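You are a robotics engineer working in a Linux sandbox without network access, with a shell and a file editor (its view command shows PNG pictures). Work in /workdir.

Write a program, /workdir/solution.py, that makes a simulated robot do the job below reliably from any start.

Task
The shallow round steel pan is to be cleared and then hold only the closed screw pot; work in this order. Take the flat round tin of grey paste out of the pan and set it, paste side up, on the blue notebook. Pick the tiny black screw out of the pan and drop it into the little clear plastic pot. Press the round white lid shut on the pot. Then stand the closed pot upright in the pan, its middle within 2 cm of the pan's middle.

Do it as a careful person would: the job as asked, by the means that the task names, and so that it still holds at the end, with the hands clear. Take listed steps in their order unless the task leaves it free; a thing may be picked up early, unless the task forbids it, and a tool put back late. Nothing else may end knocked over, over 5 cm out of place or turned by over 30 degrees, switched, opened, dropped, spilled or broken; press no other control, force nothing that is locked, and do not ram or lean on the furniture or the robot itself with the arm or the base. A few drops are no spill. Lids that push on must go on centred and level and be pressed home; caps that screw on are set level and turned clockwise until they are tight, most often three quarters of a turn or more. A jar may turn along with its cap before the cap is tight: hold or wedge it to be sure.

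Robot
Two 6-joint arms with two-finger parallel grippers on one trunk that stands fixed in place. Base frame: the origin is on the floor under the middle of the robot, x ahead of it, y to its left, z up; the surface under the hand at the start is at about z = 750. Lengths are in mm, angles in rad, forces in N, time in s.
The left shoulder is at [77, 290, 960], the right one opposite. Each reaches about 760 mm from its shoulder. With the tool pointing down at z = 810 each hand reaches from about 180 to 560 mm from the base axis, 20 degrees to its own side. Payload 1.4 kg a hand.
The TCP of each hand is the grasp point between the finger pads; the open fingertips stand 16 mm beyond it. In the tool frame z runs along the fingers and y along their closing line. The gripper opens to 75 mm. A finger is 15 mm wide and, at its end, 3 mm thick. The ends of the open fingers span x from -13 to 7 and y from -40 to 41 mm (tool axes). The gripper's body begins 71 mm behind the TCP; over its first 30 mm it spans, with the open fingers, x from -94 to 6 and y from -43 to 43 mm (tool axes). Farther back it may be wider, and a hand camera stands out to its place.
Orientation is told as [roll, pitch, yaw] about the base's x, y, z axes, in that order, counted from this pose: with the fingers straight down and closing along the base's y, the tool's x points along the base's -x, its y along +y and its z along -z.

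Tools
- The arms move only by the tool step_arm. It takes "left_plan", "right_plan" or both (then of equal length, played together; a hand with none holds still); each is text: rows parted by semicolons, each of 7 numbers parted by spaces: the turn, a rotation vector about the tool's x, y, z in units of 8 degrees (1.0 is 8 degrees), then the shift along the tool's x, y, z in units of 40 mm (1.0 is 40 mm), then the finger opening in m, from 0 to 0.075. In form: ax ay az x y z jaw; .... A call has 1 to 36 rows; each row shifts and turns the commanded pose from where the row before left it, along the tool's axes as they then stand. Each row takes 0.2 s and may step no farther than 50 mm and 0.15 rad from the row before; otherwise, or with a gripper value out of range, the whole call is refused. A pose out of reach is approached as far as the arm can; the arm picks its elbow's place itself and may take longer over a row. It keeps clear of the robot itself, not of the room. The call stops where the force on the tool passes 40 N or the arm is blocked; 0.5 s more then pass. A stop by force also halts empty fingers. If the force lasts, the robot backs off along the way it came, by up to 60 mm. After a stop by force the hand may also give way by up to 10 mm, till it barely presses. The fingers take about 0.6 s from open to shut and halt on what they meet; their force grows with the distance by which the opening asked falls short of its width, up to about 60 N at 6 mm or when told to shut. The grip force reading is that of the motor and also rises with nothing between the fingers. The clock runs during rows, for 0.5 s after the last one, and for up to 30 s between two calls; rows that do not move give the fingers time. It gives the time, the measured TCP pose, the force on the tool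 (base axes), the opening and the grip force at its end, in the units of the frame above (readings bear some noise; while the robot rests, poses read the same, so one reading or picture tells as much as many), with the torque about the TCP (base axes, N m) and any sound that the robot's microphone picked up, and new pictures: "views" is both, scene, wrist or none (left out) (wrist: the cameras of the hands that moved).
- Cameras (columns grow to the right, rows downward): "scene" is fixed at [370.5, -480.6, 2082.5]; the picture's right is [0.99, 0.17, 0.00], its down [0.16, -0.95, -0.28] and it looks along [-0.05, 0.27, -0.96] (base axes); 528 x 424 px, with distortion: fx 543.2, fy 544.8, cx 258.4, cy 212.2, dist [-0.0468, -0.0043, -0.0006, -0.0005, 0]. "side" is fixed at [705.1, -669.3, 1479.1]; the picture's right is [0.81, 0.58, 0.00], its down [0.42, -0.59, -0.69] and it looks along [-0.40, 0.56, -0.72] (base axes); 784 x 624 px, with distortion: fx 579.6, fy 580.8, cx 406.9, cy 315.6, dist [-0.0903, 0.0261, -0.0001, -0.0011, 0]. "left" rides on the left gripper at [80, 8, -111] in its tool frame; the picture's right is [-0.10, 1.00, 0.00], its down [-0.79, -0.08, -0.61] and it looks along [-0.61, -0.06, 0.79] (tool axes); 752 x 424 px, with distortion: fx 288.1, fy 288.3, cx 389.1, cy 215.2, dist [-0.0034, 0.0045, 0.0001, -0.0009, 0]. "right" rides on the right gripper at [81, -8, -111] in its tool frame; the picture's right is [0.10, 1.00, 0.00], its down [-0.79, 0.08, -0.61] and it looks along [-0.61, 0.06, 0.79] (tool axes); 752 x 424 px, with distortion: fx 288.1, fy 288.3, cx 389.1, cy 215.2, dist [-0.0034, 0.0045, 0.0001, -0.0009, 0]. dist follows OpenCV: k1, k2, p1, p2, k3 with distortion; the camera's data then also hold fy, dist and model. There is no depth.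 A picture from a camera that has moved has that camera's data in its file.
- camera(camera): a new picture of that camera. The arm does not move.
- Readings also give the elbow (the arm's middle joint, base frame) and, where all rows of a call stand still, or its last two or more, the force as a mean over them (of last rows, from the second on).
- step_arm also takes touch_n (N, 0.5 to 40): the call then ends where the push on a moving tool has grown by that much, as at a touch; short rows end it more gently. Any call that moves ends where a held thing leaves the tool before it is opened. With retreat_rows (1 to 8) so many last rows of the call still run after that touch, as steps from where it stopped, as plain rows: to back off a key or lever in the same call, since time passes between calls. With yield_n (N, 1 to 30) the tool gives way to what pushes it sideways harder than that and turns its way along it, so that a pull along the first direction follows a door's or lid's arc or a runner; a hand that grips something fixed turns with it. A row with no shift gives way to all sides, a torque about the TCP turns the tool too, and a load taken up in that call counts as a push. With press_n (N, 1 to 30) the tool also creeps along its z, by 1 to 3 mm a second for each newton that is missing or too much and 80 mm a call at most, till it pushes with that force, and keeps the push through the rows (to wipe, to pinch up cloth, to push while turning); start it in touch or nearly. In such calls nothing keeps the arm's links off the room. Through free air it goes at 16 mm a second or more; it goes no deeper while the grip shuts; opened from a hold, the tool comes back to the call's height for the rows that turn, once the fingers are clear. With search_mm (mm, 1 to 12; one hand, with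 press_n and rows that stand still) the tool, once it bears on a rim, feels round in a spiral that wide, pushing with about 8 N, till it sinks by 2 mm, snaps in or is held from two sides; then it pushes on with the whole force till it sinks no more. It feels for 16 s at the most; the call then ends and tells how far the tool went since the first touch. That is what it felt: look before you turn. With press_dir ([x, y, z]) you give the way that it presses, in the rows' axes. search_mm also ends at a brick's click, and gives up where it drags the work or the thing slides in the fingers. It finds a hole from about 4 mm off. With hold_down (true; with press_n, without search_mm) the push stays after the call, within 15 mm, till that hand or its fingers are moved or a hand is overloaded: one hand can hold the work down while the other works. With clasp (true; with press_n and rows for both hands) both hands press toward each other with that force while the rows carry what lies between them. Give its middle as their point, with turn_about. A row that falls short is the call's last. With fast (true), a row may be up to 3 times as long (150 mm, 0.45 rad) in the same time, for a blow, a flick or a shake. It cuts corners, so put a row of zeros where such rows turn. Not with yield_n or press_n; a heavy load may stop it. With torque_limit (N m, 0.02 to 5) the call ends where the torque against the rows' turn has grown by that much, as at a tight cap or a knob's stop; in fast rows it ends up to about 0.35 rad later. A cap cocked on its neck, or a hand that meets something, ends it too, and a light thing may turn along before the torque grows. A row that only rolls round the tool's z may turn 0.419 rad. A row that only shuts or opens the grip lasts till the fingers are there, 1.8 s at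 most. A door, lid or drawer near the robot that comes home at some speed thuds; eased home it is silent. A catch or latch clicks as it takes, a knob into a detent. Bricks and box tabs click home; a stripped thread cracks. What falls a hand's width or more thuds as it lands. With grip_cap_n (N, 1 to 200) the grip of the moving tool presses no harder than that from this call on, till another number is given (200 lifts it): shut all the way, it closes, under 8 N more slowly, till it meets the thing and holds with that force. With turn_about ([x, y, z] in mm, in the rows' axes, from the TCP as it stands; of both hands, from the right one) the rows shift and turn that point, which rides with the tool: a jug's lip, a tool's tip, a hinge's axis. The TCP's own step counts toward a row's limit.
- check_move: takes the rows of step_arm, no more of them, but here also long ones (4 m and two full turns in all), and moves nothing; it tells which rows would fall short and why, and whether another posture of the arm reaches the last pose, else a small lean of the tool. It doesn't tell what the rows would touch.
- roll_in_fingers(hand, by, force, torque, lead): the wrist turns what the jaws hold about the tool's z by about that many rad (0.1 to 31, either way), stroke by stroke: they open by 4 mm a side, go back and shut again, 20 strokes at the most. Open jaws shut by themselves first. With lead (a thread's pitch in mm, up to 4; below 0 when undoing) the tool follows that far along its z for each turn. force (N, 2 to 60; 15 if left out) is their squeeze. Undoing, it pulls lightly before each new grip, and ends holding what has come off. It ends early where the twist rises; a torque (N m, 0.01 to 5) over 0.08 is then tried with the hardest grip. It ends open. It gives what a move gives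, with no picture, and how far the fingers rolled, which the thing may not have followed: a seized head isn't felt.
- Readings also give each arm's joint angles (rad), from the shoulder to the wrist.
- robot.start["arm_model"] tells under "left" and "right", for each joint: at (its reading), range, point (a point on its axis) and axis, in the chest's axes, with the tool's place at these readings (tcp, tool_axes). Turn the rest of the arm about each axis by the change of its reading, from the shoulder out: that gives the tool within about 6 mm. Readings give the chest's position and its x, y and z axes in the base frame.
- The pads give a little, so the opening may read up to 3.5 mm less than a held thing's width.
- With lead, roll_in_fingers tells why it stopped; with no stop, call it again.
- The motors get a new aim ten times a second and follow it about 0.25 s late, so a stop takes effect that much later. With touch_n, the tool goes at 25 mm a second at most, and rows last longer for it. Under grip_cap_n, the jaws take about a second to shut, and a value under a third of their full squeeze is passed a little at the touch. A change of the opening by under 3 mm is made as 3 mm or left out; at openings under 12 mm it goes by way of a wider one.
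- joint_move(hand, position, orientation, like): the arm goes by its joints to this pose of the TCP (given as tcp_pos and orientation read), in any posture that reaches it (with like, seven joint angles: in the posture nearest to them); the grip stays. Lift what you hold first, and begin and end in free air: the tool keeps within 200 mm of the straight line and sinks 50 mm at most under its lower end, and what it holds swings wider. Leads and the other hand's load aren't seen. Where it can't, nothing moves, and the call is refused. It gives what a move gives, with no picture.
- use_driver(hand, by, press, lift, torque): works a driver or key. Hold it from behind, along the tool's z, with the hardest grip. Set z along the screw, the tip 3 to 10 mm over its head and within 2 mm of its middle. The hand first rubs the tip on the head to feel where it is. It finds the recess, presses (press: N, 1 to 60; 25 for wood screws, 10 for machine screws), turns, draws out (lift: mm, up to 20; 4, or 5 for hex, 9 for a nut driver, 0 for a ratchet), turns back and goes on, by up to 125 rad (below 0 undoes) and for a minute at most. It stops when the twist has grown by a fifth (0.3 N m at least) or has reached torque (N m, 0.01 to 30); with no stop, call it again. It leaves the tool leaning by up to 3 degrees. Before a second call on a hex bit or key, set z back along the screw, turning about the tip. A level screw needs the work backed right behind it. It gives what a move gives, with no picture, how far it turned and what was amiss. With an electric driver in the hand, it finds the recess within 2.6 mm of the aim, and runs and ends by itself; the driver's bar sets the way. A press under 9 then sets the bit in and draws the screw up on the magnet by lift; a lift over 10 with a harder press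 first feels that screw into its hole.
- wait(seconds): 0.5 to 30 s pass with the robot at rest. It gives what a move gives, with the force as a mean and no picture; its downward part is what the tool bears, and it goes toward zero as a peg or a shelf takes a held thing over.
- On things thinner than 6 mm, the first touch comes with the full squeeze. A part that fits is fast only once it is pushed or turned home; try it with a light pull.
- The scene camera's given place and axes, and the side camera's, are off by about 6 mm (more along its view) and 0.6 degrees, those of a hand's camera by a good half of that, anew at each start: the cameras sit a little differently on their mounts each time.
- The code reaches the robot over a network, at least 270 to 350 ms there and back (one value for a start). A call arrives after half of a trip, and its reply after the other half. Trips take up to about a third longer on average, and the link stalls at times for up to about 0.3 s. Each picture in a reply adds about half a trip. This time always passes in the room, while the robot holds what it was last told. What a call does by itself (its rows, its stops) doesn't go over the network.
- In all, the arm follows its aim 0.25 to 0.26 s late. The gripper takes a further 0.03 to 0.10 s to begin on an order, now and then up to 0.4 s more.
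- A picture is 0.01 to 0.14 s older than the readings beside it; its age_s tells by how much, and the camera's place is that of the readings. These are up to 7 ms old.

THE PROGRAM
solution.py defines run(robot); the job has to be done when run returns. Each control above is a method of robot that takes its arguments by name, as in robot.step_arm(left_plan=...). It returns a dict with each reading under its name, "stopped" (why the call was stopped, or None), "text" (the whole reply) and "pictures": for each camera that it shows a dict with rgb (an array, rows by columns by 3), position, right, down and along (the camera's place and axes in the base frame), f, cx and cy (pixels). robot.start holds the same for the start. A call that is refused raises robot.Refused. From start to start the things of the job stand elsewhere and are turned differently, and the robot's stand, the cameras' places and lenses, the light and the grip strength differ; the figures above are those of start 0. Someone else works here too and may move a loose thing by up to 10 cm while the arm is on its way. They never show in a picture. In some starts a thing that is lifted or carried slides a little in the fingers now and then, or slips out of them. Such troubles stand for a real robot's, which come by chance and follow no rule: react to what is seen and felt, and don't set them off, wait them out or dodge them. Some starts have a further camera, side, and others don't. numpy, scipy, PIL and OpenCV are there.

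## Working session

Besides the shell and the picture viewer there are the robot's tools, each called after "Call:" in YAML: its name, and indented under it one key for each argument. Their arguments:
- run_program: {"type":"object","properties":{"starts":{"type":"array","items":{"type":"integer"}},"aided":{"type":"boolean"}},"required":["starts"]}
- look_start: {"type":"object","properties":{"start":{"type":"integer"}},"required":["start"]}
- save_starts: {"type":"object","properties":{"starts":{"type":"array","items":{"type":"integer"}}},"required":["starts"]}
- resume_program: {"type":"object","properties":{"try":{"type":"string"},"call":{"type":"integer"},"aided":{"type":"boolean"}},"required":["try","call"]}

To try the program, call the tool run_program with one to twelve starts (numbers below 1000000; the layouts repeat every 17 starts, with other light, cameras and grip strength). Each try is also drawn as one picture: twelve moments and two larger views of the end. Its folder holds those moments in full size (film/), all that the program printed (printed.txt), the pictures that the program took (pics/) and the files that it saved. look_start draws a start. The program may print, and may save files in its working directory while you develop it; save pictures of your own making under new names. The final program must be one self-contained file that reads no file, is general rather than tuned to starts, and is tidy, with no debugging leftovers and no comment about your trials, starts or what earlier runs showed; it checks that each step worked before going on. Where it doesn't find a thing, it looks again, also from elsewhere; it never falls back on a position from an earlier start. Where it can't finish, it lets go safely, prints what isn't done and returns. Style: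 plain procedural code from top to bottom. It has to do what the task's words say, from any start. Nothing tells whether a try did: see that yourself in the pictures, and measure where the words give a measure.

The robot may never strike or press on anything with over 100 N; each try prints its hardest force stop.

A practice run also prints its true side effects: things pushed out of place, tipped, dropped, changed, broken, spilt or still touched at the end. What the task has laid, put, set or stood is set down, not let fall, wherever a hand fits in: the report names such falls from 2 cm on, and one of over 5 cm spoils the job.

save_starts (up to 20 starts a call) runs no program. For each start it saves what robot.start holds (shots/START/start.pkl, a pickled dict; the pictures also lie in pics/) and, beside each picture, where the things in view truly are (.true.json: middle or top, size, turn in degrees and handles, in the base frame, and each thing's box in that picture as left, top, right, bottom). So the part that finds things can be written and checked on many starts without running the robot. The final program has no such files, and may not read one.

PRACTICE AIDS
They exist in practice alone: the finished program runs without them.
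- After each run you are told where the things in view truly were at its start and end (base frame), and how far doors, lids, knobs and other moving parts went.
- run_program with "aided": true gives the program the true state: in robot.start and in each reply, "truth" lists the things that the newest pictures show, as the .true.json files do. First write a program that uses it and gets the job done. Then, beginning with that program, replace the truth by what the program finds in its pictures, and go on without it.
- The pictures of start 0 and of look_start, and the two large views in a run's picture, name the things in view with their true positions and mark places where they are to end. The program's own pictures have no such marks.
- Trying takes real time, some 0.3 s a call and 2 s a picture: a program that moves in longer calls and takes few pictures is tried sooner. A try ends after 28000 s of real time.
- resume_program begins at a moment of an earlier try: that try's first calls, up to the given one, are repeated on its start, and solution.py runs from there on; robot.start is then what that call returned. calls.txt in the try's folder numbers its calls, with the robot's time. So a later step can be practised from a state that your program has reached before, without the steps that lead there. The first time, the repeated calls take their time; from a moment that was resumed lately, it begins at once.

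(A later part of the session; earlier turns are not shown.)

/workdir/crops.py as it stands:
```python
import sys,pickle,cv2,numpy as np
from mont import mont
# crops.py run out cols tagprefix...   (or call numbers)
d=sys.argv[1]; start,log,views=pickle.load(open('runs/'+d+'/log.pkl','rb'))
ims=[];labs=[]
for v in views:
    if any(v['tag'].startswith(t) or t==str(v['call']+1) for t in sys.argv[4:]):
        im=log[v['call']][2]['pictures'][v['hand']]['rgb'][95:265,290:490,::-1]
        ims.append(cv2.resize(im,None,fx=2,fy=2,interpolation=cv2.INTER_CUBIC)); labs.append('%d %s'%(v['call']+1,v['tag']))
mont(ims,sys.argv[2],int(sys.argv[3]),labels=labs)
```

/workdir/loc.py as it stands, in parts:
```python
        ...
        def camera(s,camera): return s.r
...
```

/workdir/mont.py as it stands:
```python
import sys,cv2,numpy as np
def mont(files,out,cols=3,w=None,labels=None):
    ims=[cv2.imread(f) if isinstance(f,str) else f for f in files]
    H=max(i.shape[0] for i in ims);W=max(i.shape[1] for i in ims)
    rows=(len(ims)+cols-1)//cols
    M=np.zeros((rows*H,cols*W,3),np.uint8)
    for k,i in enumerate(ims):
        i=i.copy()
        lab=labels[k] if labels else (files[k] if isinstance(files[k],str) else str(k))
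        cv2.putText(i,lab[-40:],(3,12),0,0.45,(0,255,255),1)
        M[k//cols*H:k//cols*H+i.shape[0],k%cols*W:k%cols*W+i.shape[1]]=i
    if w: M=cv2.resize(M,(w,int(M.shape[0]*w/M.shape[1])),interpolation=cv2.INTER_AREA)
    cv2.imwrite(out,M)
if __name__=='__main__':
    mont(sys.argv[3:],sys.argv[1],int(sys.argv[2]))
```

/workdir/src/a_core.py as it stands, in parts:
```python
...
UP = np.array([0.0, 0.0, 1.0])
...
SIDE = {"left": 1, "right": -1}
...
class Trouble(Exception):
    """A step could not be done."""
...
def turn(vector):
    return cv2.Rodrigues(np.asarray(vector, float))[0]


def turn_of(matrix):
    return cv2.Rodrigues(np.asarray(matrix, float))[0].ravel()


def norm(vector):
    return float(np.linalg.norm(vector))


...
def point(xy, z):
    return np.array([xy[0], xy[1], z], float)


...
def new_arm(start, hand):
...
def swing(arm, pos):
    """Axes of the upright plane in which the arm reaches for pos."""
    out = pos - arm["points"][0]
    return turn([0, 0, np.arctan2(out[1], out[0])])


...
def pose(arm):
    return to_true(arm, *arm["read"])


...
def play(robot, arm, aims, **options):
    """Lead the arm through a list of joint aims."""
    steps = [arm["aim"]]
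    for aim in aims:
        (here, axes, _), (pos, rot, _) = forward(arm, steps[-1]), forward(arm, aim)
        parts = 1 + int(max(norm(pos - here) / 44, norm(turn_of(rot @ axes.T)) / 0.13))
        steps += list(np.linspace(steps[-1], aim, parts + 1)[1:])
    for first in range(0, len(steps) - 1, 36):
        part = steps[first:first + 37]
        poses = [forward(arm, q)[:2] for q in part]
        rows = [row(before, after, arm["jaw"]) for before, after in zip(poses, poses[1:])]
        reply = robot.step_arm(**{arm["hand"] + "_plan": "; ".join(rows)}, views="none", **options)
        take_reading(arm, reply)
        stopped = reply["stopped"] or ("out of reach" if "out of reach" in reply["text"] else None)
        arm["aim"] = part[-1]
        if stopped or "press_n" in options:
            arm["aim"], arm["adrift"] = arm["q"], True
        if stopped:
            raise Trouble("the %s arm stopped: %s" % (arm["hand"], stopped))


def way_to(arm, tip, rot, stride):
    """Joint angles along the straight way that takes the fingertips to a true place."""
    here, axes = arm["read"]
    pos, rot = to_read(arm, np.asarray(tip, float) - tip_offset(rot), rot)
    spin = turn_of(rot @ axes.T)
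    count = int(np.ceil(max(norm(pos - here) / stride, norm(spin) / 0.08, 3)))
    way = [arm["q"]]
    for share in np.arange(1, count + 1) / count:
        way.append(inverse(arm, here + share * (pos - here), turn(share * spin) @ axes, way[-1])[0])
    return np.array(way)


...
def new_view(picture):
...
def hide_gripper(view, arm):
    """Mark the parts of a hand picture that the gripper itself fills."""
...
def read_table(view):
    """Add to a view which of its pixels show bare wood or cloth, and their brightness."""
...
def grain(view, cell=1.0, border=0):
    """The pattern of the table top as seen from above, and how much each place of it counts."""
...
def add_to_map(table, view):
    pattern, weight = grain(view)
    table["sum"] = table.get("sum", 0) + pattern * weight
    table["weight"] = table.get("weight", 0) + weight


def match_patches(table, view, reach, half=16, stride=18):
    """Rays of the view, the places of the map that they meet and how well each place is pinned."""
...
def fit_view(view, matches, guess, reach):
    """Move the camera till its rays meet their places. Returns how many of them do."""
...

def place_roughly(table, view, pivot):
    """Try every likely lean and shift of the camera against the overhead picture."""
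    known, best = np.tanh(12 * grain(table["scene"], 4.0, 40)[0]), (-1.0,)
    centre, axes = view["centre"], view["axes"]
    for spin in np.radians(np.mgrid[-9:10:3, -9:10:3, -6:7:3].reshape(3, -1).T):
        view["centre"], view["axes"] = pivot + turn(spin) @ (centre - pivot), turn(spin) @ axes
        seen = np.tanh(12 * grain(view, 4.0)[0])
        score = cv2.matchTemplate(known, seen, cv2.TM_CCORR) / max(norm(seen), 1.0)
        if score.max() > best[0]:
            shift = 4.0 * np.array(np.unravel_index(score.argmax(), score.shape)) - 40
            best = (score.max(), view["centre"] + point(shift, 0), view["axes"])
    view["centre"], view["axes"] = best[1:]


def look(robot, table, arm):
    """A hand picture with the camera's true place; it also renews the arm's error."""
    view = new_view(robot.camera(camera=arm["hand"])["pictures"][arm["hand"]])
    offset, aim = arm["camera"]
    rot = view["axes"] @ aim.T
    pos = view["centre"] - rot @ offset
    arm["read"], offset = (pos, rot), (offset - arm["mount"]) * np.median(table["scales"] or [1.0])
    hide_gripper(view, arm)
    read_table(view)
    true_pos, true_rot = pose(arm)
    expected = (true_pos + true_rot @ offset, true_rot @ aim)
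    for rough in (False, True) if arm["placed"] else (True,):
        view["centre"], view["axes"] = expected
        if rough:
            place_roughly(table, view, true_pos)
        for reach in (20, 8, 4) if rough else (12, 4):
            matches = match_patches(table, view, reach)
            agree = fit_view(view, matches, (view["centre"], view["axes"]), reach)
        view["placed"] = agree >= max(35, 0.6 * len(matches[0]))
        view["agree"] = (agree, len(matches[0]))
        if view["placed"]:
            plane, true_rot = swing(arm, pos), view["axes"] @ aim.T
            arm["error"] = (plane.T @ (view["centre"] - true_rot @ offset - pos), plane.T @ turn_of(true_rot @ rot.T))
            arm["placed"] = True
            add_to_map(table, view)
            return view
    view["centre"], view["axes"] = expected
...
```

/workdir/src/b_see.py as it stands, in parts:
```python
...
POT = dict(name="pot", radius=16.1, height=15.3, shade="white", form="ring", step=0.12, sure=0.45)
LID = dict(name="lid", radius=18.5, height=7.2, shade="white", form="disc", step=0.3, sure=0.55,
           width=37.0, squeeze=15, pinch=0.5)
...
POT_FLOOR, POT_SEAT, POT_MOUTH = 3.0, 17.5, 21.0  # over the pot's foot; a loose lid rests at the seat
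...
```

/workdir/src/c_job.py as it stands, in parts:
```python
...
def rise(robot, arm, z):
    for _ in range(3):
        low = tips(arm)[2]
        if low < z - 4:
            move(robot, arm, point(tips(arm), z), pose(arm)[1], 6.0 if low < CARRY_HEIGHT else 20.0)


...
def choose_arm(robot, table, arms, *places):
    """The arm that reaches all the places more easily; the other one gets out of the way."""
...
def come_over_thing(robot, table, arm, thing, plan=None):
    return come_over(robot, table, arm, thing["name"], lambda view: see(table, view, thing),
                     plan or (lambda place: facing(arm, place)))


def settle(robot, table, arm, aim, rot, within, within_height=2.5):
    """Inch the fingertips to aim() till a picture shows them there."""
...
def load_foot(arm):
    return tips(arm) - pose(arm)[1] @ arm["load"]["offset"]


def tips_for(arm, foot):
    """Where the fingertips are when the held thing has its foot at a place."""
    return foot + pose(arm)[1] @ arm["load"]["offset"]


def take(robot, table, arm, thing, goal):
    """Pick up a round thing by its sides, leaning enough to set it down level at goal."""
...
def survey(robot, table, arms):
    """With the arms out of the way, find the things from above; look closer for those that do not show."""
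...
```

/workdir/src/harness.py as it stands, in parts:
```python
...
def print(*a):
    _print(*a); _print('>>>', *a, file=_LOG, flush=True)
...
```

View /workdir/v/a.png

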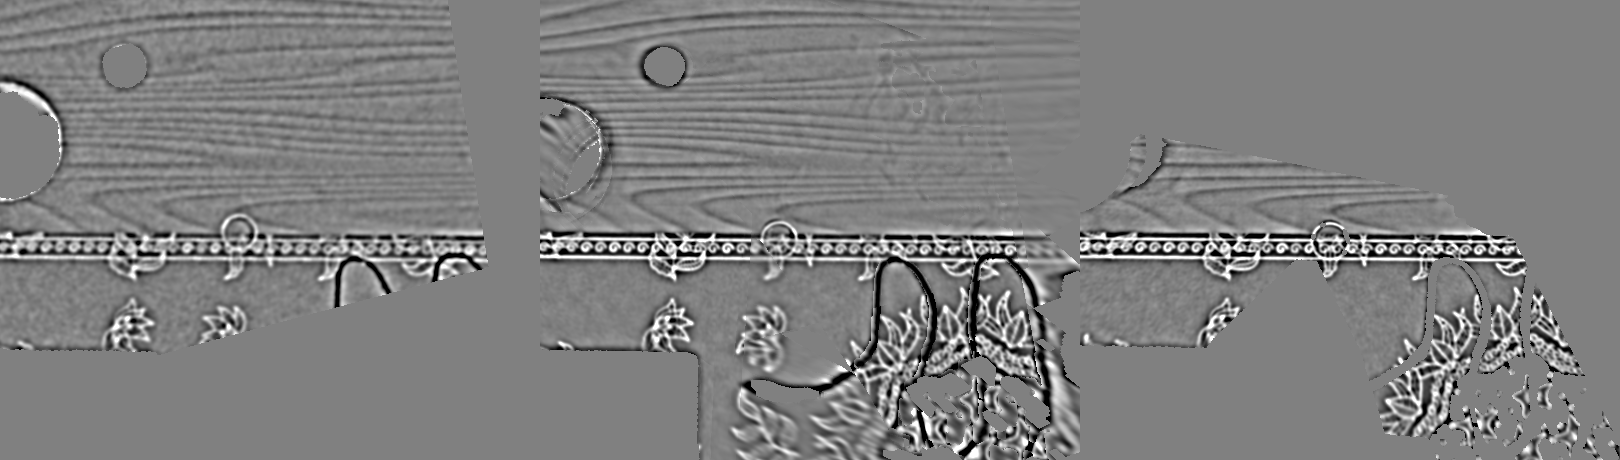

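```bash
cd /workdir && cp src/a_core.py src_v0/a_core_012.py && cp src/c_job.py src_v0/c_job_012.py && cp src/b_see.py src_v0/b_see_012.py && python3 - <<'EOF'
import re
s=open('src/a_core.py').read()
old=s[s.index('def place_roughly'):]
new='''def place_roughly(table, view, pivot, span):
    """Try leans of the camera up to span degrees, and all likely shifts, against the overhead picture."""
    known, best = np.tanh(12 * grain(table["scene"], 4.0, 40)[0]), (-1.0,)
    centre, axes = view["centre"], view["axes"]
    for spin in np.radians(np.mgrid[-span:span + 1:3, -span:span + 1:3, -span:span + 1:3].reshape(3, -1).T):
        view["centre"], view["axes"] = pivot + turn(spin) @ (centre - pivot), turn(spin) @ axes
        seen = np.tanh(12 * grain(view, 4.0)[0])
        score = cv2.matchTemplate(known, seen, cv2.TM_CCORR) / max(norm(seen), 1.0)
        if score.max() > best[0]:
            shift = 4.0 * np.array(np.unravel_index(score.argmax(), score.shape)) - 40
            best = (score.max(), view["centre"] + point(shift, 0), view["axes"])
    view["centre"], view["axes"] = best[1:]


def likeness(table, view):
    """How well the whole of a placed view agrees with the map, up to 1."""
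    pattern, weight = grain(view)
    both = (weight > 0) & (table["weight"] > 0)
    seen, known = np.tanh(25 * pattern[both]), np.tanh(25 * table["sum"][both] / table["weight"][both])
    return float(seen @ known / max(norm(seen) * norm(known), 1e-9))


def look(robot, table, arm):
    """A hand picture with the camera's true place; it also renews the arm's error."""
    view = new_view(robot.camera(camera=arm["hand"])["pictures"][arm["hand"]])
    offset, aim = arm["camera"]
    rot = view["axes"] @ aim.T
    pos = view["centre"] - rot @ offset
    arm["read"], offset = (pos, rot), (offset - arm["mount"]) * np.median(table["scales"] or [1.0])
    hide_gripper(view, arm)
    read_table(view)
    true_pos, true_rot = pose(arm)
    expected = (true_pos + true_rot @ offset, true_rot @ aim)
    view["agree"]=[]
    best=(-1,)
    for span, reaches in ((None,(12,4)),(None,(24,8,4)),(3,(10,4)),(9,(20,8,4))):
        if span!=9 and not arm["placed"]: continue
        if span==9 and arm["placed"] and best[0]>0.5: continue
        view["centre"], view["axes"] = expected
        if span:
            place_roughly(table, view, true_pos, span)
        for reach in reaches:
            matches = match_patches(table, view, reach)
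            agree = fit_view(view, matches, (view["centre"], view["axes"]), reach)
        like=likeness(table, view)
        view["agree"].append('%d/%d %.2f'%(agree,len(matches[0]),like))
        if like>best[0]: best=(like,view["centre"],view["axes"],agree,len(matches[0]))
    view["centre"], view["axes"]=best[1:3]
    view["placed"] = best[3] >= max(35, 0.6 * best[4])
    def hit(c,a): return c+a[:,2]*(750-c[2])/a[2,2]
    view["agree"].append('trav %.0f shift %.0f rot %.1f'%(norm(pos-arm.get("last",pos)),norm(hit(*expected)-hit(*best[1:3])),np.degrees(norm(turn_of(best[2]@expected[1].T)))))
    arm["last"]=pos
    if view["placed"]:
        plane, true_rot = swing(arm, pos), view["axes"] @ aim.T
        arm["error"] = (plane.T @ (view["centre"] - true_rot @ offset - pos), plane.T @ turn_of(true_rot @ rot.T))
        arm["placed"] = True
        add_to_map(table, view)
        return view
    view["centre"], view["axes"] = expected
    return view
'''
open('src/x_coretest.py','w').write(s.replace(old,new))
EOF
sed -i 's/Pool(4)/Pool(2)/' loc.py; OMP_NUM_THREADS=1 timeout 570 python3 loc.py x_coretest.py '012*' '006_start1*' '006_start2[013]'; cat v/loc_012_start{20,24,5}.txt v/loc_006_start{19,20,21,23}.txt | grep -E "trav ([6-9][0-9]|[0-9]{3}|0) |False" | sed -e "s/'//g" | awk '{ $3=""; print }' | cut -c1-150 | head -80
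```

```text
runs/012_start20 views 141 unplaced 0  err max 1.0 med 0.4  cpu/view 1.22
runs/012_start24 views 49 unplaced 0  err max 1.0 med 0.7  cpu/view 1.24
runs/012_start5 views 90 unplaced 0  err max 0.6 med 0.2  cpu/view 1.39
runs/006_start19 views 13 unplaced 0  err max 1.5 med 0.8  cpu/view 1.55
runs/006_start20 views 13 unplaced 0  err max 0.9 med 0.6  cpu/view 1.43
runs/006_start21 views 13 unplaced 0  err max 0.5 med 0.2  cpu/view 1.47
runs/006_start23 views 13 unplaced 0  err max 0.7 med 0.3  cpu/view 1.46
5 r  True [123/193 0.80, trav 0 shift 24 rot 3.0] [ 436.6 -158.4 906.8]
7 r  True [227/317 0.80, 225/315 0.80, 226/315 0.80, trav 106 shift 3 rot 0.5] [ 332. -151.7 884.8]
10 r  True [111/132 0.88, 111/132 0.88, 112/133 0.88, trav 183 shift 5 rot 0.6] [414.1 0.5 819.4] PAN [-0.1 -0.5] r1.01
39 r  True [215/248 0.89, 216/248 0.89, 220/251 0.89, trav 92 shift 2 rot 0.1] [404.6 -65.2 817.4]
50 r  True [219/239 0.90, 221/241 0.90, 219/238 0.90, trav 69 shift 3 rot 0.1] [383.4 17.6 821.2] PAN [ 0.2 -0.4] r1.01
53 r  True [208/244 0.87, 209/246 0.87, 208/245 0.87, trav 134 shift 6 rot 0.1] [464.7 -87.4 822. ]
55 r  True [136/158 0.95, 136/158 0.95, 135/157 0.95, trav 67 shift 4 rot 0.2] [413.9 -46. 822.4]
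77 r  True [142/158 0.91, 142/158 0.91, 141/156 0.91, trav 67 shift 3 rot 0.2] [406.6 -36.5 819.3]
93 r  True [135/165 0.75, 132/162 0.75, 135/164 0.75, trav 212 shift 8 rot 0.4] [ 351.8 -258.5 794.2]
110 l  True [285/339 0.74, trav 0 shift 16 rot 2.8] [444.3 169.7 909.1]
112 l  True [293/339 0.84, 295/339 0.84, 295/340 0.84, trav 117 shift 7 rot 0.1] [329.7 158. 884.6] LID [-0.4 0.3] r1.01
114 l  True [159/183 0.89, 163/183 0.89, 148/171 0.89, trav 165 shift 16 rot 1.0] [412.6 33. 810.3]
133 l  True [36/46 0.28, 152/198 0.88, 149/198 0.88, trav 243 shift 22 rot 0.8] [513.4 236.7 797. ] POT [ 0.4 -0.3] r1.02
146 l  True [37/66 0.44, 264/308 0.86, 265/309 0.86, trav 233 shift 18 rot 0.7] [328.5 149.1 820. ] LID [-0.3 0. ] r1.00
154 l  True [185/216 0.86, 184/217 0.86, 185/217 0.86, trav 0 shift 0 rot 0.0] [337.7 142.8 750.1]
158 l  True [38/46 0.31, 152/172 0.95, 140/166 0.94, trav 214 shift 18 rot 0.6] [508.7 254.4 789.3]
170 l  True [138/154 0.96, 138/154 0.96, 138/154 0.96, trav 0 shift 0 rot 0.0] [506.4 255.1 770.1]
179 l  True [210/245 0.87, 258/295 0.87, 256/294 0.87, trav 214 shift 17 rot 0.7] [330.6 145. 788.9]
189 l  True [271/312 0.89, 268/311 0.89, 269/312 0.89, trav 69 shift 0 rot 0.1] [336.3 143. 818.7]
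197 l  True [196/220 0.88, 195/219 0.88, 196/220 0.88, trav 0 shift 1 rot 0.1] [333.6 144.8 750.1]
201 l  True [37/43 0.31, 151/177 0.95, 140/166 0.95, trav 218 shift 18 rot 0.6] [509. 256.3 793.3]
215 l  True [146/164 0.97, 146/164 0.97, 146/164 0.97, trav 0 shift 0 rot 0.0] [503.7 254.7 775.2]
219 l  True [147/164 0.97, 148/165 0.97, 147/165 0.97, trav 0 shift 0 rot 0.0] [504.3 254.7 775.1]
226 l  True [260/301 0.88, 269/301 0.88, 272/303 0.88, trav 201 shift 17 rot 0.5] [340.5 156.4 816.8]
239 l  True [40/47 0.33, 152/180 0.96, 152/179 0.96, trav 181 shift 14 rot 0.5] [509. 256.6 790.9]
257 l  True [144/162 0.97, 144/162 0.97, 144/162 0.97, trav 0 shift 0 rot 0.0] [503.3 255.8 770.6]
260 l  True [237/278 0.88, 237/276 0.88, 237/278 0.88, trav 178 shift 14 rot 0.5] [352.8 169.2 789.1]
270 l  True [248/286 0.88, 248/286 0.88, 248/286 0.88, trav 69 shift 1 rot 0.1] [357.7 169.8 818.1]
281 l  True [40/67 0.96, 159/180 0.96, 159/181 0.96, trav 178 shift 13 rot 0.4] [505.9 257.4 789.2]
291 l  True [149/163 0.97, 149/163 0.97, 149/163 0.97, trav 0 shift 0 rot 0.1] [503.5 252.9 776.5]
311 l  True [35/62 0.37, 247/278 0.88, 247/283 0.88, trav 176 shift 15 rot 0.5] [357.1 167.2 788.6]
326 l  True [192/218 0.87, 190/216 0.87, 192/218 0.87, trav 0 shift 0 rot 0.1] [364.5 158.2 750.1]
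329 l  True [43/47 0.33, 161/177 0.96, 147/167 0.96, trav 183 shift 15 rot 0.6] [507.8 256. 791.5]
341 l  True [137/154 0.98, 138/155 0.98, 138/155 0.98, trav 0 shift 0 rot 0.0] [504. 253.2 771.1]
351 l  True [41/67 0.37, 251/275 0.89, 251/276 0.89, trav 177 shift 15 rot 0.5] [360.6 158.6 789.3]
355 l  True [188/215 0.88, 188/214 0.88, 188/214 0.88, trav 9 shift 0 rot 0.1] [364. 156.2 750.5] 5 r move_tin/choose_arm/make_ready/swee True [181/27
7 r  True [184/209 0.67, 179/203 0.67, 185/208 0.67, trav 103 shift 2 rot 0.5] [ 331. -149.2 884.4]
9 r  True [127/147 0.78, 129/146 0.78, 127/144 0.78, trav 237 shift 14 rot 1.7] [460.2 40.4 815.3] PAN [ 0.1 -0.5] r1.00
21 r  True [88/105 0.65, 91/105 0.65, 87/101 0.65, trav 270 shift 12 rot 0.7] [ 346.3 -190.2 793.8]
34 l  True [206/269 0.71, trav 0 shift 17 rot 5.2] [433.3 157.6 906.5]
36 l  True [232/263 0.70, 227/262 0.70, 224/259 0.70, trav 105 shift 5 rot 0.4] [330.8 155.4 885.2] LID [-0.4 0.9] r1.00
38 l  True [170/202 0.80, 167/204 0.80, 169/205 0.80, trav 168 shift 6 rot 1.3] [457.6 64.9 818.6] PAN [ 0.7 -0.3] r1.00
55 l  True [209/231 0.85, 207/230 0.85, 206/230 0.85, trav 153 shift 8 rot 0.2] [457. 229.6 790.3] POT [0. 0.5] r1.00
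66 l  True [262/305 0.83, 260/305 0.83, 261/306 0.83, trav 111 shift 5 rot 0.1] [386. 188.8 821.5] LID [-0.3 0.6] r0.99
77 l  True [215/226 0.91, 216/227 0.91, 216/227 0.91, trav 95 shift 5 rot 0.1] [453.9 233.7 789.7]
118 l  True [186/202 0.85, 187/203 0.85, 183/199 0.85, trav 172 shift 9 rot 0.2] [463.9 73.8 801.3] PAN [ 0.7 -0.2] r1.00
127 l  True [180/200 0.84, 178/199 0.84, 181/200 0.84, trav 51 shift 1 rot 0.1] [463.5 63.1 821. ] PAN [ 0.6 -0.2] r1.00 5 r move_tin/choose_arm/make_
7 r  True [206/233 0.60, 209/235 0.60, 51/89 0.23, trav 97 shift 2 rot 0.1] [ 330.8 -149.8 883.7]
10 r  True [19/34 0.36, 97/109 0.65, 96/109 0.65, trav 264 shift 26 rot 1.3] [493.6 44.4 805.8] PAN [-0.1 -0.1] r1.00
29 r  True [59/66 0.57, 60/65 0.57, 39/48 0.54, trav 256 shift 19 rot 0.6] [ 466.5 -189.7 793.9]
42 l  True [234/276 0.61, trav 0 shift 33 rot 6.2] [430.2 163.2 902.9] LID [-0.5 0.2] r1.00
44 l  True [249/270 0.63, 256/277 0.63, 256/276 0.63, trav 105 shift 9 rot 0.5] [337.2 153.3 886.8]
46 l  True [8/11 0.04, 137/149 0.63, 134/147 0.63, trav 191 shift 23 rot 1.3] [489.9 69.4 812.7] PAN [ 0.1 -0.1] r1.00
70 l  True [10/40 0.12, 150/182 0.76, 149/182 0.76, trav 218 shift 15 rot 0.6] [479.2 290.9 792.4] POT [0. 0.] r1.00
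81 l  True [259/287 0.81, 261/289 0.81, 261/289 0.81, trav 128 shift 9 rot 0.1] [425.5 198.1 820.3] LID [-0.4 0.5] r0.99
89 l  True [166/195 0.84, 165/194 0.84, 168/195 0.84, trav 0 shift 1 rot 0.1] [422.3 191.3 749.8]
92 l  True [213/231 0.84, 213/231 0.84, 213/231 0.84, trav 125 shift 9 rot 0.1] [469.1 289.7 790. ]
133 l  True [184/202 0.83, 184/202 0.83, 183/202 0.83, trav 71 shift 4 rot 0.2] [483.3 363.3 820.1]
136 l  True [253/271 0.87, 253/272 0.87, 253/271 0.87, trav 137 shift 8 rot 0.3] [484.4 235.2 819.5]
139 l  True [175/200 0.74, 176/201 0.74, 175/200 0.74, trav 166 shift 11 rot 0.2] [403.7 367.6 821.6]
142 l  True [307/325 0.88, 304/319 0.88, 303/318 0.88, trav 150 shift 13 rot 0.2] [399. 231.1 818.6]
145 l  True [258/286 0.69, 259/286 0.69, 259/287 0.69, trav 90 shift 6 rot 0.2] [338.5 292.4 821.6]
148 l  True [6/12 0.04, 169/215 0.88, 168/216 0.88, trav 217 shift 18 rot 0.7] [542.3 295. 818.4]
151 l  True [286/299 0.85, 292/303 0.85, 292/303 0.85, trav 77 shift 13 rot 0.5] [478.5 300.6 820.5]
160 l  True [228/248 0.88, 228/250 0.88, 228/249 0.88, trav 73 shift 4 rot 0.2] [484.9 363.9 821.1]
163 l  True [256/276 0.89, 256/276 0.89, 256/276 0.89, trav 136 shift 9 rot 0.2] [484. 236.8 820.1]
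166 l  True [229/254 0.81, 228/252 0.81, 228/251 0.81, trav 165 shift 12 rot 0.2] [402.1 366.6 820. ]
169 l  True [40/79 0.41, 306/328 0.88, 305/329 0.88, trav 150 shift 14 rot 0.3] [400.7 230.7 820.8]
172 l  True [289/310 0.76, 287/309 0.76, 287/310 0.76, trav 92 shift 6 rot 0.1] [337.7 292. 818.8]
175 l  True [6/6 -0.00, 192/224 0.89, 191/226 0.90, trav 216 shift 18 rot 0.7] [540.3 294. 817.7]
178 l  True [296/304 0.87, 295/303 0.87, 297/305 0.87, trav 73 shift 12 rot 0.5] [480.4 299.4 822.2]
187 l  True [239/252 0.89, 240/252 0.89, 240/252 0.89, trav 72 shift 4 rot 0.2] [484.6 362.8 820.2]
190 l  True [271/288 0.89, 271/288 0.89, 271/288 0.89, trav 137 shift 9 rot 0.2] [483.6 235.7 820.4]
193 l  True [246/269 0.83, 245/268 0.83, 244/268 0.83, trav 166 shift 13 rot 0.2] [401.1 366.4 820.3]
196 l  True [312/328 0.88, 310/328 0.88, 310/329 0.88, trav 148 shift 14 rot 0.2] [399.3 231.4 820.3]
199 l  True [293/319 0.77, 292/319 0.77, 292/318 0.77, trav 90 shift 6 rot 0.2] [338.4 292. 821.4]
202 l  True [4/7 0.05, 194/235 0.91, 197/236 0.91, trav 219 shift 19 rot 0.8] [544.4 293.5 819.8]
205 l  True [270/285 0.88, 290/304 0.88, 290/304 0.88, trav 78 shift 13 rot 0.6] [478.6 300.3 819. ]
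214 l  True [231/251 0.90, 233/251 0.90, 232/251 0.90, trav 72 shift 5 rot 0.1] [486.2 363. 818.9]
217 l  True [271/289 0.90, 271/287 0.90, 271/287 0.90, trav 135 shift 10 rot 0.3] [484.2 238.1 819.7]
```

```bash
cd /workdir && python3 - <<'EOF'
s=open('src/a_core.py').read()
old=s[s.index('def place_roughly'):]
new='''def place_roughly(table, view, pivot):
    """Try every likely lean and shift of the camera against the overhead picture."""
    known, best = np.tanh(12 * grain(table["scene"], 4.0, 40)[0]), (-1.0,)
    centre, axes = view["centre"], view["axes"]
    for spin in np.radians(np.mgrid[-9:10:3, -9:10:3, -6:7:3].reshape(3, -1).T):
        view["centre"], view["axes"] = pivot + turn(spin) @ (centre - pivot), turn(spin) @ axes
        seen = np.tanh(12 * grain(view, 4.0)[0])
        score = cv2.matchTemplate(known, seen, cv2.TM_CCORR) / max(norm(seen), 1.0)
        if score.max() > best[0]:
            shift = 4.0 * np.array(np.unravel_index(score.argmax(), score.shape)) - 40
            best = (score.max(), view["centre"] + point(shift, 0), view["axes"])
    view["centre"], view["axes"] = best[1:]


def likeness(table, view):
    """How well the whole of a view agrees with the map, up to 1; the cloth's pattern repeats in places."""
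    pattern, weight = grain(view)
    both = (weight > 0) & (table["weight"] > 0)
    seen, known = np.tanh(25 * pattern[both]), np.tanh(25 * table["sum"][both] / table["weight"][both])
    return float(seen @ known / max(norm(seen) * norm(known), 1e-9))


def look(robot, table, arm):
    """A hand picture with the camera's true place; it also renews the arm's error."""
    view = new_view(robot.camera(camera=arm["hand"])["pictures"][arm["hand"]])
    offset, aim = arm["camera"]
    rot = view["axes"] @ aim.T
    pos = view["centre"] - rot @ offset
    arm["read"], offset = (pos, rot), (offset - arm["mount"]) * np.median(table["scales"] or [1.0])
    hide_gripper(view, arm)
    read_table(view)
    true_pos, true_rot = pose(arm)
    expected = (true_pos + true_rot @ offset, true_rot @ aim)
    for rough in (False, True) if arm["placed"] else (True,):
        view["centre"], view["axes"] = expected
        if rough:
            place_roughly(table, view, true_pos)
        for reach in (26, 8, 4):
            matches = match_patches(table, view, reach)
            agree = fit_view(view, matches, (view["centre"], view["axes"]), reach)
        view["placed"] = agree >= max(35, 0.6 * len(matches[0])) and likeness(table, view) > 0.46
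        view["agree"] = "%d/%d %.2f" % (agree, len(matches[0]), likeness(table, view))
        if view["placed"]:
            plane, true_rot = swing(arm, pos), view["axes"] @ aim.T
            arm["error"] = (plane.T @ (view["centre"] - true_rot @ offset - pos), plane.T @ turn_of(true_rot @ rot.T))
            arm["placed"] = True
            add_to_map(table, view)
            return view
    view["centre"], view["axes"] = expected
    return view
'''
s=s.replace(old,new)
old=s[s.index('        arm["aim"] = part[-1]'):s.index('def way_to')]
new='''        arm["adrift"] |= bool(stopped) or "press_n" in options
        arm["aim"] = arm["q"] + arm["bias"] if arm["adrift"] else part[-1]
        if stopped:
            raise Trouble("the %s arm stopped: %s" % (arm["hand"], stopped))


'''
s=s.replace(old,new)
open('src/a_core.py','w').write(s)
EOF
sed -n '/^def play/,/^def inch/p' src/a_core.py; cat v/loc_*.txt | grep -oE "0\.[0-9]+', 'trav" | sort | uniq -c | head -12
```

```text
def play(robot, arm, aims, **options):
    """Lead the arm through a list of joint aims."""
    steps = [arm["aim"]]
    for aim in aims:
        (here, axes, _), (pos, rot, _) = forward(arm, steps[-1]), forward(arm, aim)
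        parts = 1 + int(max(norm(pos - here) / 44, norm(turn_of(rot @ axes.T)) / 0.13))
        steps += list(np.linspace(steps[-1], aim, parts + 1)[1:])
    for first in range(0, len(steps) - 1, 36):
        part = steps[first:first + 37]
        poses = [forward(arm, q)[:2] for q in part]
        rows = [row(before, after, arm["jaw"]) for before, after in zip(poses, poses[1:])]
        reply = robot.step_arm(**{arm["hand"] + "_plan": "; ".join(rows)}, views="none", **options)
        take_reading(arm, reply)
        stopped = reply["stopped"] or ("out of reach" if "out of reach" in reply["text"] else None)
        arm["adrift"] |= bool(stopped) or "press_n" in options
        arm["aim"] = arm["q"] + arm["bias"] if arm["adrift"] else part[-1]
        if stopped:
            raise Trouble("the %s arm stopped: %s" % (arm["hand"], stopped))


def way_to(arm, tip, rot, stride):
    """Joint angles along the straight way that takes the fingertips to a true place."""
    here, axes = arm["read"]
    pos, rot = to_read(arm, np.asarray(tip, float) - tip_offset(rot), rot)
    spin = turn_of(rot @ axes.T)
    count = int(np.ceil(max(norm(pos - here) / stride, norm(spin) / 0.08, 3)))
    way = [arm["q"]]
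    for share in np.arange(1, count + 1) / count:
        way.append(inverse(arm, here + share * (pos - here), turn(share * spin) @ axes, way[-1])[0])
    return np.array(way)


def led(arm, way):
    """Aims for a way, in which each moving joint is led by as much as its friction holds it back."""
    leads = arm["bias"] + np.abs(FRICTION) * 0.8 * np.tanh(np.diff(way, axis=0) / 0.0005)
    take_up = np.linspace(arm["aim"], way[0] + leads[0], 4)[1:]
    return [*take_up, *(way[1:] + leads), way[-1] + leads[-1]]


def move(robot, arm, tip, rot, stride=25.0):
    """Take the fingertips straight to a place."""
    play(robot, arm, led(arm, way_to(arm, tip, rot, stride)))


def move_exactly(robot, arm, tip, rot, stride=25.0):
    """Move, then let a dying to and fro shake off the friction; what is left over is sag."""
    way = way_to(arm, tip, rot, stride)
    middle = way[-1] + arm["bias"]
    shaking = [middle + FRICTION * (2 - k / 4) * (-1) ** k for k in range(8) for _ in range(2)]
    play(robot, arm, led(arm, way) + shaking + [middle])
    if arm["adrift"]:
        arm["aim"], arm["adrift"] = arm["q"] + arm["bias"], False
    else:
        arm["bias"] = np.clip(arm["bias"] + 0.6 * (way[-1] - arm["q"]), -0.05, 0.05)


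def inch(robot, arm, tip, rot):
      1 0.03', 'trav
      1 0.23', 'trav
      1 0.54', 'trav
      1 0.57', 'trav
      1 0.60', 'trav
      2 0.61', 'trav
      2 0.63', 'trav
      2 0.65', 'trav
      1 0.66', 'trav
      1 0.67', 'trav
      1 0.68', 'trav
      2 0.69', 'trav
```

```bash
cd /workdir && cat > src/x_search.py <<'EOF'


def run(robot):
    arms, table = [new_arm(robot.start, hand) for hand in SIDE], {"scales": []}
    survey(robot, table, arms)
    arm = choose_arm(robot, table, arms, table["lid"], table["pot"])
    LID["squeeze"] = 25
    take(robot, table, arm, LID, table["pot"])
    rot = come_over_thing(robot, table, arm, POT)
    rng = np.random.default_rng(int(abs(robot.start["left_tcp_pos"][2]) * 10))
    a = rng.uniform(0, 6.28)
    off = np.array([np.cos(a), np.sin(a), 0]) * 2.8
    pot = table["pot"] + off
    settle(robot, table, arm, lambda: tips_for(arm, pot + (POT_MOUTH + 8) * UP), rot, 2.0, 3.5)
    settle(robot, table, arm, lambda: tips_for(arm, pot + (POT_MOUTH + 2) * UP), rot, 1.0, 1.8)
    print("offset", load_foot(arm) - table["pot"])
    try:
        play(robot, arm, [arm["aim"]] * 10, press_n=20, search_mm=5, press_dir=(arm["read"][1].T @ -UP).tolist())
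    except Trouble as e:
        print(e)
    r = robot.log[-1][2]
    print(" | ".join(l for l in r["text"].split("\n") if not l.startswith(("left", "right", "chest"))), r[arm["hand"] + "_contact_force"])
    look(robot, table, arm)
    print("after", load_foot(arm) - table["pot"])
    rise(robot, arm, 795)
    look(robot, table, arm)
    rise(robot, arm, 795)
    look(robot, table, arm)
EOF
./mk.sh a_core.py b_see.py c_job.py x_search.py harness.py
```

```text
(no output)
```

Call:
run_program:
  starts: [20,101,102,103]
  aided: true

```text
start 20: the program ran to its end; ended at 116 s after 43 calls; force stops 0; side effects: screw pot/cap is still touched; picture: runs/013_start20/film.png
truly, at the start (base frame, mm): thermal paste tin middle [400.0, 3.0, 766.0], turned 90.0 degrees; notebook middle [337.0, -263.0, 756.0], turned -104.0 degrees; screw pot middle [485.0, 252.0, 761.0], turned 25.0 degrees; parts dish top [400.0, 20.0, 760.0], turned 90.0 degrees; screw pot lid middle [320.0, 140.0, 754.0], turned 90.0 degrees; steel parts dish middle [400.0, 20.0, 766.0], turned 90.0 degrees; laptop charging plug middle [635.0, 239.0, 755.0], turned -180.0 degrees; paste spreader middle [560.0, -83.0, 754.0], turned 94.0 degrees; charger lead middle [621.0, 448.0, 753.0]
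truly, at the end (base frame, mm): thermal paste tin middle [400.0, 3.0, 766.0], turned 90.0 degrees; notebook middle [337.0, -263.0, 756.0], turned -104.0 degrees; cover screw middle [400.0, 38.0, 762.0], turned 90.0 degrees; screw pot middle [484.0, 252.0, 761.0], turned 25.0 degrees; parts dish top [400.0, 20.0, 760.0], turned 90.0 degrees; screw pot lid middle [470.0, 247.0, 799.0], turned 113.0 degrees; laptop charging plug middle [635.0, 239.0, 755.0], turned -180.0 degrees; steel parts dish middle [400.0, 20.0, 766.0], turned 90.0 degrees; charger lead middle [621.0, 448.0, 753.0]; 8 GB memory module middle [780.0, 350.0, 752.0], turned 102.0 degrees; test button middle [590.0, 562.0, 785.0], slid to -0.0 (shut 0.0, open 2.0); paste spreader middle [560.0, -83.0, 754.0], turned 94.0 degrees; erase button middle [614.0, 562.0, 785.0], slid to -0.0 (shut 0.0, open 2.0); laptop bottom cover middle [728.0, -4.0, 756.0], turned 90.0 degrees; DVD drive middle [718.0, -15.0, 764.0], turned 94.0 degrees; cleaning cloth middle [565.0, -342.0, 751.0], its own corners [[645.0, -381.0, 751.0], [643.0, -381.0, 752.0], [485.0, -377.0, 752.0], [486.0, -378.0, 751.0]], 54% lying open
truly, parts that move: test button slides from 0 (shut) to 2 (open) mm: -0 at the start, -0 to -0 on the way, -0 at the end; erase button slides from 0 (shut) to 2 (open) mm: -0 at the start, -0 to -0 on the way, -0 at the end
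offset [ 0.9 -2.7 26. ]
time_s: 105.9 | the left tool went since the first touch: [-1.7, -1.2, -0.5] [4.9, -2.0, 12.3]
after [ 0.3 -3.6 25. ]
cpu 13

start 101: the program ran to its end; ended at 95 s after 39 calls; force stops 0; side effects: screw pot/cap is still touched; picture: runs/013_start101/film.png
truly, at the start (base frame, mm): thermal paste tin middle [500.0, 3.0, 766.0], turned 90.0 degrees; notebook middle [364.0, -145.0, 756.0], turned -82.0 degrees; screw pot middle [527.0, 300.0, 761.0], turned 109.0 degrees; parts dish top [500.0, 20.0, 760.0], turned 90.0 degrees; screw pot lid middle [420.0, 140.0, 754.0], turned 90.0 degrees; steel parts dish middle [500.0, 20.0, 766.0], turned 90.0 degrees; cleaning cloth middle [665.0, -342.0, 751.0], its own corners [[745.0, -381.0, 751.0], [743.0, -381.0, 752.0], [585.0, -377.0, 752.0], [586.0, -378.0, 751.0]], 54% lying open
truly, at the end (base frame, mm): thermal paste tin middle [500.0, 3.0, 766.0], turned 90.0 degrees; notebook middle [364.0, -145.0, 756.0], turned -82.0 degrees; screw pot middle [532.0, 300.0, 793.0], turned 109.0 degrees; parts dish top [500.0, 20.0, 760.0], turned 90.0 degrees; screw pot lid middle [532.0, 300.0, 803.0], turned 116.0 degrees; laptop charging plug middle [735.0, 239.0, 755.0], turned -180.0 degrees; charger lead middle [721.0, 448.0, 753.0]; steel parts dish middle [500.0, 20.0, 766.0], turned 90.0 degrees; test button middle [690.0, 562.0, 785.0], slid to -0.0 (shut 0.0, open 2.0); erase button middle [714.0, 562.0, 785.0], slid to -0.0 (shut 0.0, open 2.0); drive tester middle [675.0, 625.0, 768.0], turned 90.0 degrees; 8 GB memory module middle [880.0, 350.0, 752.0], turned 102.0 degrees; paste spreader middle [660.0, -83.0, 754.0], turned 94.0 degrees;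 solid state drive middle [945.0, 280.0, 754.0], turned 82.0 degrees; laptop bottom cover middle [828.0, -4.0, 756.0], turned 90.0 degrees; DVD drive middle [818.0, -15.0, 764.0], turned 94.0 degrees
truly, parts that move: test button slides from 0 (shut) to 2 (open) mm: -0 at the start, -0 to -0 on the way, -0 at the end; erase button slides from 0 (shut) to 2 (open) mm: -0 at the start, -0 to -0 on the way, -0 at the end
offset [-2.   0.2 25. ]
   [call 34 t=88.0] the left tool went since the first touch: [1.1, -0.2, -3.0] | heard: snap | stopped in row 10 (left hand): it sank and bears again, or is held from two sides; the commanded pose is now the measured one
the left arm stopped: stopped in row 10 (left hand): it sank and bears again, or is held from two sides; the commanded pose is now the measured one
time_s: 88.0 | the left tool went since the first touch: [1.1, -0.2, -3.0] | heard: snap | stopped in row 10 (left hand): it sank and bears again, or is held from two sides; the commanded pose is now the measured one [1.5, 0.0, 0.8]
after [ 1.1 -0.1 21. ]
cpu 13

start 102: the program ran to its end; ended at 90 s after 30 calls; force stops 0; side effects: screw pot/cap is still touched; picture: runs/013_start102/film.png
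truly, at the start (base frame, mm): thermal paste tin middle [450.0, -47.0, 766.0], turned 90.0 degrees; notebook middle [377.0, -351.0, 756.0], turned -63.0 degrees; screw pot middle [487.0, 154.0, 761.0], turned 17.0 degrees; parts dish top [450.0, -30.0, 760.0], turned 90.0 degrees; screw pot lid middle [370.0, 90.0, 754.0], turned 90.0 degrees; steel parts dish middle [450.0, -30.0, 766.0], turned 90.0 degrees; paste spreader middle [610.0, -133.0, 754.0], turned 94.0 degrees
truly, at the end (base frame, mm): thermal paste tin middle [450.0, -47.0, 766.0], turned 90.0 degrees; notebook middle [377.0, -351.0, 756.0], turned -63.0 degrees; cover screw middle [450.0, -12.0, 762.0], turned 90.0 degrees; screw pot middle [484.0, 154.0, 761.0], turned 17.0 degrees; parts dish top [450.0, -30.0, 760.0], turned 90.0 degrees; screw pot lid middle [489.0, 150.0, 797.0], turned 105.0 degrees; steel parts dish middle [450.0, -30.0, 766.0], turned 90.0 degrees; laptop charging plug middle [685.0, 189.0, 755.0], turned -180.0 degrees; paste spreader middle [610.0, -133.0, 754.0], turned 94.0 degrees; charger lead middle [671.0, 398.0, 753.0]; laptop bottom cover middle [778.0, -54.0, 756.0], turned 90.0 degrees; DVD drive middle [768.0, -65.0, 764.0], turned 94.0 degrees; 8 GB memory module middle [830.0, 300.0, 752.0], turned 102.0 degrees; test button middle [640.0, 512.0, 785.0], slid to -0.0 (shut 0.0, open 2.0); erase button middle [664.0, 512.0, 785.0], slid to -0.0 (shut 0.0, open 2.0); cleaning cloth middle [615.0, -392.0, 751.0], its own corners [[695.0, -431.0, 751.0], [693.0, -431.0, 752.0], [535.0, -427.0, 752.0], [536.0, -428.0, 751.0]], 54% lying open
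truly, parts that move: test button slides from 0 (shut) to 2 (open) mm: -0 at the start, -0 to -0 on the way, -0 at the end; erase button slides from 0 (shut) to 2 (open) mm: -0 at the start, -0 to -0 on the way, -0 at the end
offset [ 2.8 -0.8 23.2]
time_s: 82.2 | the left tool went since the first touch: [5.1, -1.1, -3.2] [0.3, 0.2, 11.1]
after [ 8.7 -2.1 18.1]
cpu 10

start 103: the program ran to its end; ended at 78 s after 29 calls; force stops 0; side effects: screw pot/cap is still touched; picture: runs/013_start103/film.png
truly, at the start (base frame, mm): thermal paste tin middle [400.0, -47.0, 766.0], turned 90.0 degrees; notebook middle [306.0, -187.0, 756.0], turned 92.0 degrees; screw pot middle [381.0, 141.0, 761.0], turned -68.0 degrees; parts dish top [400.0, -30.0, 760.0], turned 90.0 degrees; screw pot lid middle [320.0, 90.0, 754.0], turned 90.0 degrees; steel parts dish middle [400.0, -30.0, 766.0], turned 90.0 degrees; paste spreader middle [560.0, -133.0, 754.0], turned 94.0 degrees; laptop charging plug middle [635.0, 189.0, 755.0], turned -180.0 degrees
truly, at the end (base frame, mm): thermal paste tin middle [400.0, -47.0, 766.0], turned 90.0 degrees; notebook middle [306.0, -187.0, 756.0], turned 92.0 degrees; cover screw middle [400.0, -12.0, 762.0], turned 90.0 degrees; screw pot middle [379.0, 142.0, 787.0], turned -68.0 degrees; parts dish top [400.0, -30.0, 760.0], turned 90.0 degrees; screw pot lid middle [379.0, 142.0, 797.0], turned 103.0 degrees; steel parts dish middle [400.0, -30.0, 766.0], turned 90.0 degrees; laptop charging plug middle [635.0, 189.0, 755.0], turned -180.0 degrees; paste spreader middle [560.0, -133.0, 754.0], turned 94.0 degrees; charger lead middle [621.0, 398.0, 753.0]; cleaning cloth middle [565.0, -392.0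, 751.0], its own corners [[645.0, -431.0, 751.0], [643.0, -431.0, 752.0], [485.0, -427.0, 752.0], [486.0, -428.0, 751.0]], 54% lying open; laptop bottom cover middle [728.0, -54.0, 756.0], turned 90.0 degrees; DVD drive middle [718.0, -65.0, 764.0], turned 94.0 degrees; test button middle [590.0, 512.0, 785.0], slid to -0.0 (shut 0.0, open 2.0); 8 GB memory module middle [780.0, 300.0, 752.0], turned 102.0 degrees; erase button middle [614.0, 512.0, 785.0], slid to -0.0 (shut 0.0, open 2.0)
truly, parts that move: test button slides from 0 (shut) to 2 (open) mm: -0 at the start, -0 to -0 on the way, -0 at the end; erase button slides from 0 (shut) to 2 (open) mm: -0 at the start, -0 to -0 on the way, -0 at the end
offset [-2.5 -0.3 22.5]
   [call 25 t=72.7] the left tool went since the first touch: [-2.5, 3.2, -4.1] | heard: snap | stopped in row 10 (left hand): it sank and bears again, or is held from two sides; the commanded pose is now the measured one
the left arm stopped: stopped in row 10 (left hand): it sank and bears again, or is held from two sides; the commanded pose is now the measured one
time_s: 72.7 | the left tool went since the first touch: [-2.5, 3.2, -4.1] | heard: snap | stopped in row 10 (left hand): it sank and bears again, or is held from two sides; the commanded pose is now the measured one [1.2, 0.1, 0.4]
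after [-2.7  2.1 16.6]
cpu 10
```

```bash
cd /workdir && for s in 20 101 102 103; do echo == $s; grep -v '^        ' runs/013_start$s/trace.txt | grep -v '>>>' | sed -e 's/  */ /g' | cut -c1-170 | tail -n 9; done; python3 crops.py 013_start20 v/a.png 4 settle '' >/dev/null
```

```text
== 20
 26 l settle 146/160 0.97 tips [504.1 250.9 776.9] lean 2 gap 35.6 | pot[485, 252, 761]/0 lid[484, 247, 776]/1
 28 l settle 150/161 0.98 tips [504.1 250.9 776.9] lean 2 gap 35.6 |
 30 l settle 147/161 0.98 tips [504.1 250.8 777. ] lean 2 gap 35.6 |
 32 l settle 158/163 0.98 tips [504. 250.9 777. ] lean 2 gap 35.6 | lid[484, 248, 776]/1
 34 l settle 159/164 0.98 tips [504. 250.9 777. ] lean 2 gap 35.6 |
 36 l settle 157/163 0.98 tips [504. 250.9 777. ] lean 2 gap 35.6 |
 38 l 152/161 0.98 tips [503.3 249.9 776. ] lean 5 gap 35.6 | pot[484, 252, 761]/3 lid[484, 247, 775]/3
 42 l 184/195 0.96 tips [489.6 250.6 800.2] lean 2 gap 35.6 | pot[484, 252, 761]/2 lid[470, 247, 799]/1
 43 l 185/195 0.97 tips [489.7 250.7 800.3] lean 2 gap 35.6 |
== 101
 23 l come_over/lookouts/visit 189/203 0.93 tips [510.3 286.2 790.4] lean 2 gap 36.3 | lid[527, 299, 795]/0
 25 l come_over/visit 206/215 0.95 tips [510.6 286.7 791.6] lean 2 gap 35.5 | lid[526, 300, 792]/1
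 27 l settle 193/204 0.96 tips [511.2 286.8 782.6] lean 2 gap 35.5 | lid[527, 300, 783]/0
 29 l settle 193/203 0.96 tips [506.6 286.8 780.5] lean 1 gap 35.5 | lid[522, 300, 780]/1
 31 l settle 180/196 0.97 tips [509.8 286.8 775.6] lean 1 gap 35.5 | lid[525, 300, 775]/0
 33 l settle 187/199 0.97 tips [508.3 286.8 775.2] lean 1 gap 35.5 | lid[524, 300, 775]/1
 35 l 184/196 0.97 tips [511.4 286.5 771.2] lean 1 gap 35.5 | lid[527, 300, 771]/0
 38 l 199/215 0.95 tips [516.8 287.1 802.4] lean 3 gap 35.5 | pot[532, 300, 793]/1 lid[532, 300, 802]/1
 39 l 210/222 0.96 tips [516.9 287.2 802.6] lean 3 gap 35.5 | lid[532, 300, 803]/1
== 102
 13 l take/settle 213/224 0.90 tips [373.7 82.6 762.1] lean 2 gap 50.0 |
 15 l take/touch_down 185/195 0.89 tips [374.9 81.8 748.7] lean 2 gap 50.0 |
 17 l take 194/207 0.91 tips [375.1 82.1 748.6] lean 2 gap 36.0 | lid[370, 91, 754]/0
 20 l come_over/visit 156/196 0.81 tips [487.7 143. 788.9] lean 2 gap 36.0 | lid[484, 153, 795]/0
 22 l settle 189/209 0.92 tips [493.2 141.8 777.8] lean 3 gap 36.0 | lid[491, 151, 783]/1
 24 l settle 197/206 0.94 tips [493.4 142.7 771.9] lean 3 gap 36.0 | lid[491, 152, 776]/1
 26 l 184/195 0.94 tips [499.3 141.4 766.7] lean 5 gap 36.0 | pot[488, 154, 761]/0 lid[496, 151, 772]/18
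 29 l 223/234 0.94 tips [492.2 141.3 791.3] lean 3 gap 36.0 | pot[484, 154, 761]/0 lid[489, 151, 797]/19
 30 l 224/234 0.95 tips [492.3 141.2 791.4] lean 3 gap 36.0 | lid[489, 150, 797]/19
== 103
 13 l take/settle 163/180 0.91 tips [316.9 91.1 763.5] lean 3 gap 50.0 |
 15 l take/touch_down 151/168 0.89 tips [316.1 91. 749.3] lean 2 gap 50.0 |
 17 l take 171/188 0.92 tips [316. 91.2 749.4] lean 2 gap 35.8 |
 20 l come_over/visit 182/198 0.78 tips [376.8 141.5 791.5] lean 2 gap 35.8 | lid[381, 141, 796]/0
 22 l settle 196/214 0.85 tips [375.9 141.4 778.6] lean 2 gap 35.8 | lid[380, 140, 783]/0
 24 l settle 193/211 0.88 tips [374.9 141.6 771.9] lean 1 gap 35.8 | lid[379, 141, 776]/1
 26 l 180/192 0.85 tips [374.7 144. 766.1] lean 4 gap 35.8 | pot[379, 143, 761]/1 lid[378, 143, 771]/1
 28 l 240/256 0.91 tips [374.9 143.5 792.3] lean 4 gap 35.8 | pot[379, 142, 787]/1 lid[379, 142, 797]/1
 29 l 254/266 0.93 tips [375. 143.4 792.3] lean 4 gap 35.8 |
```

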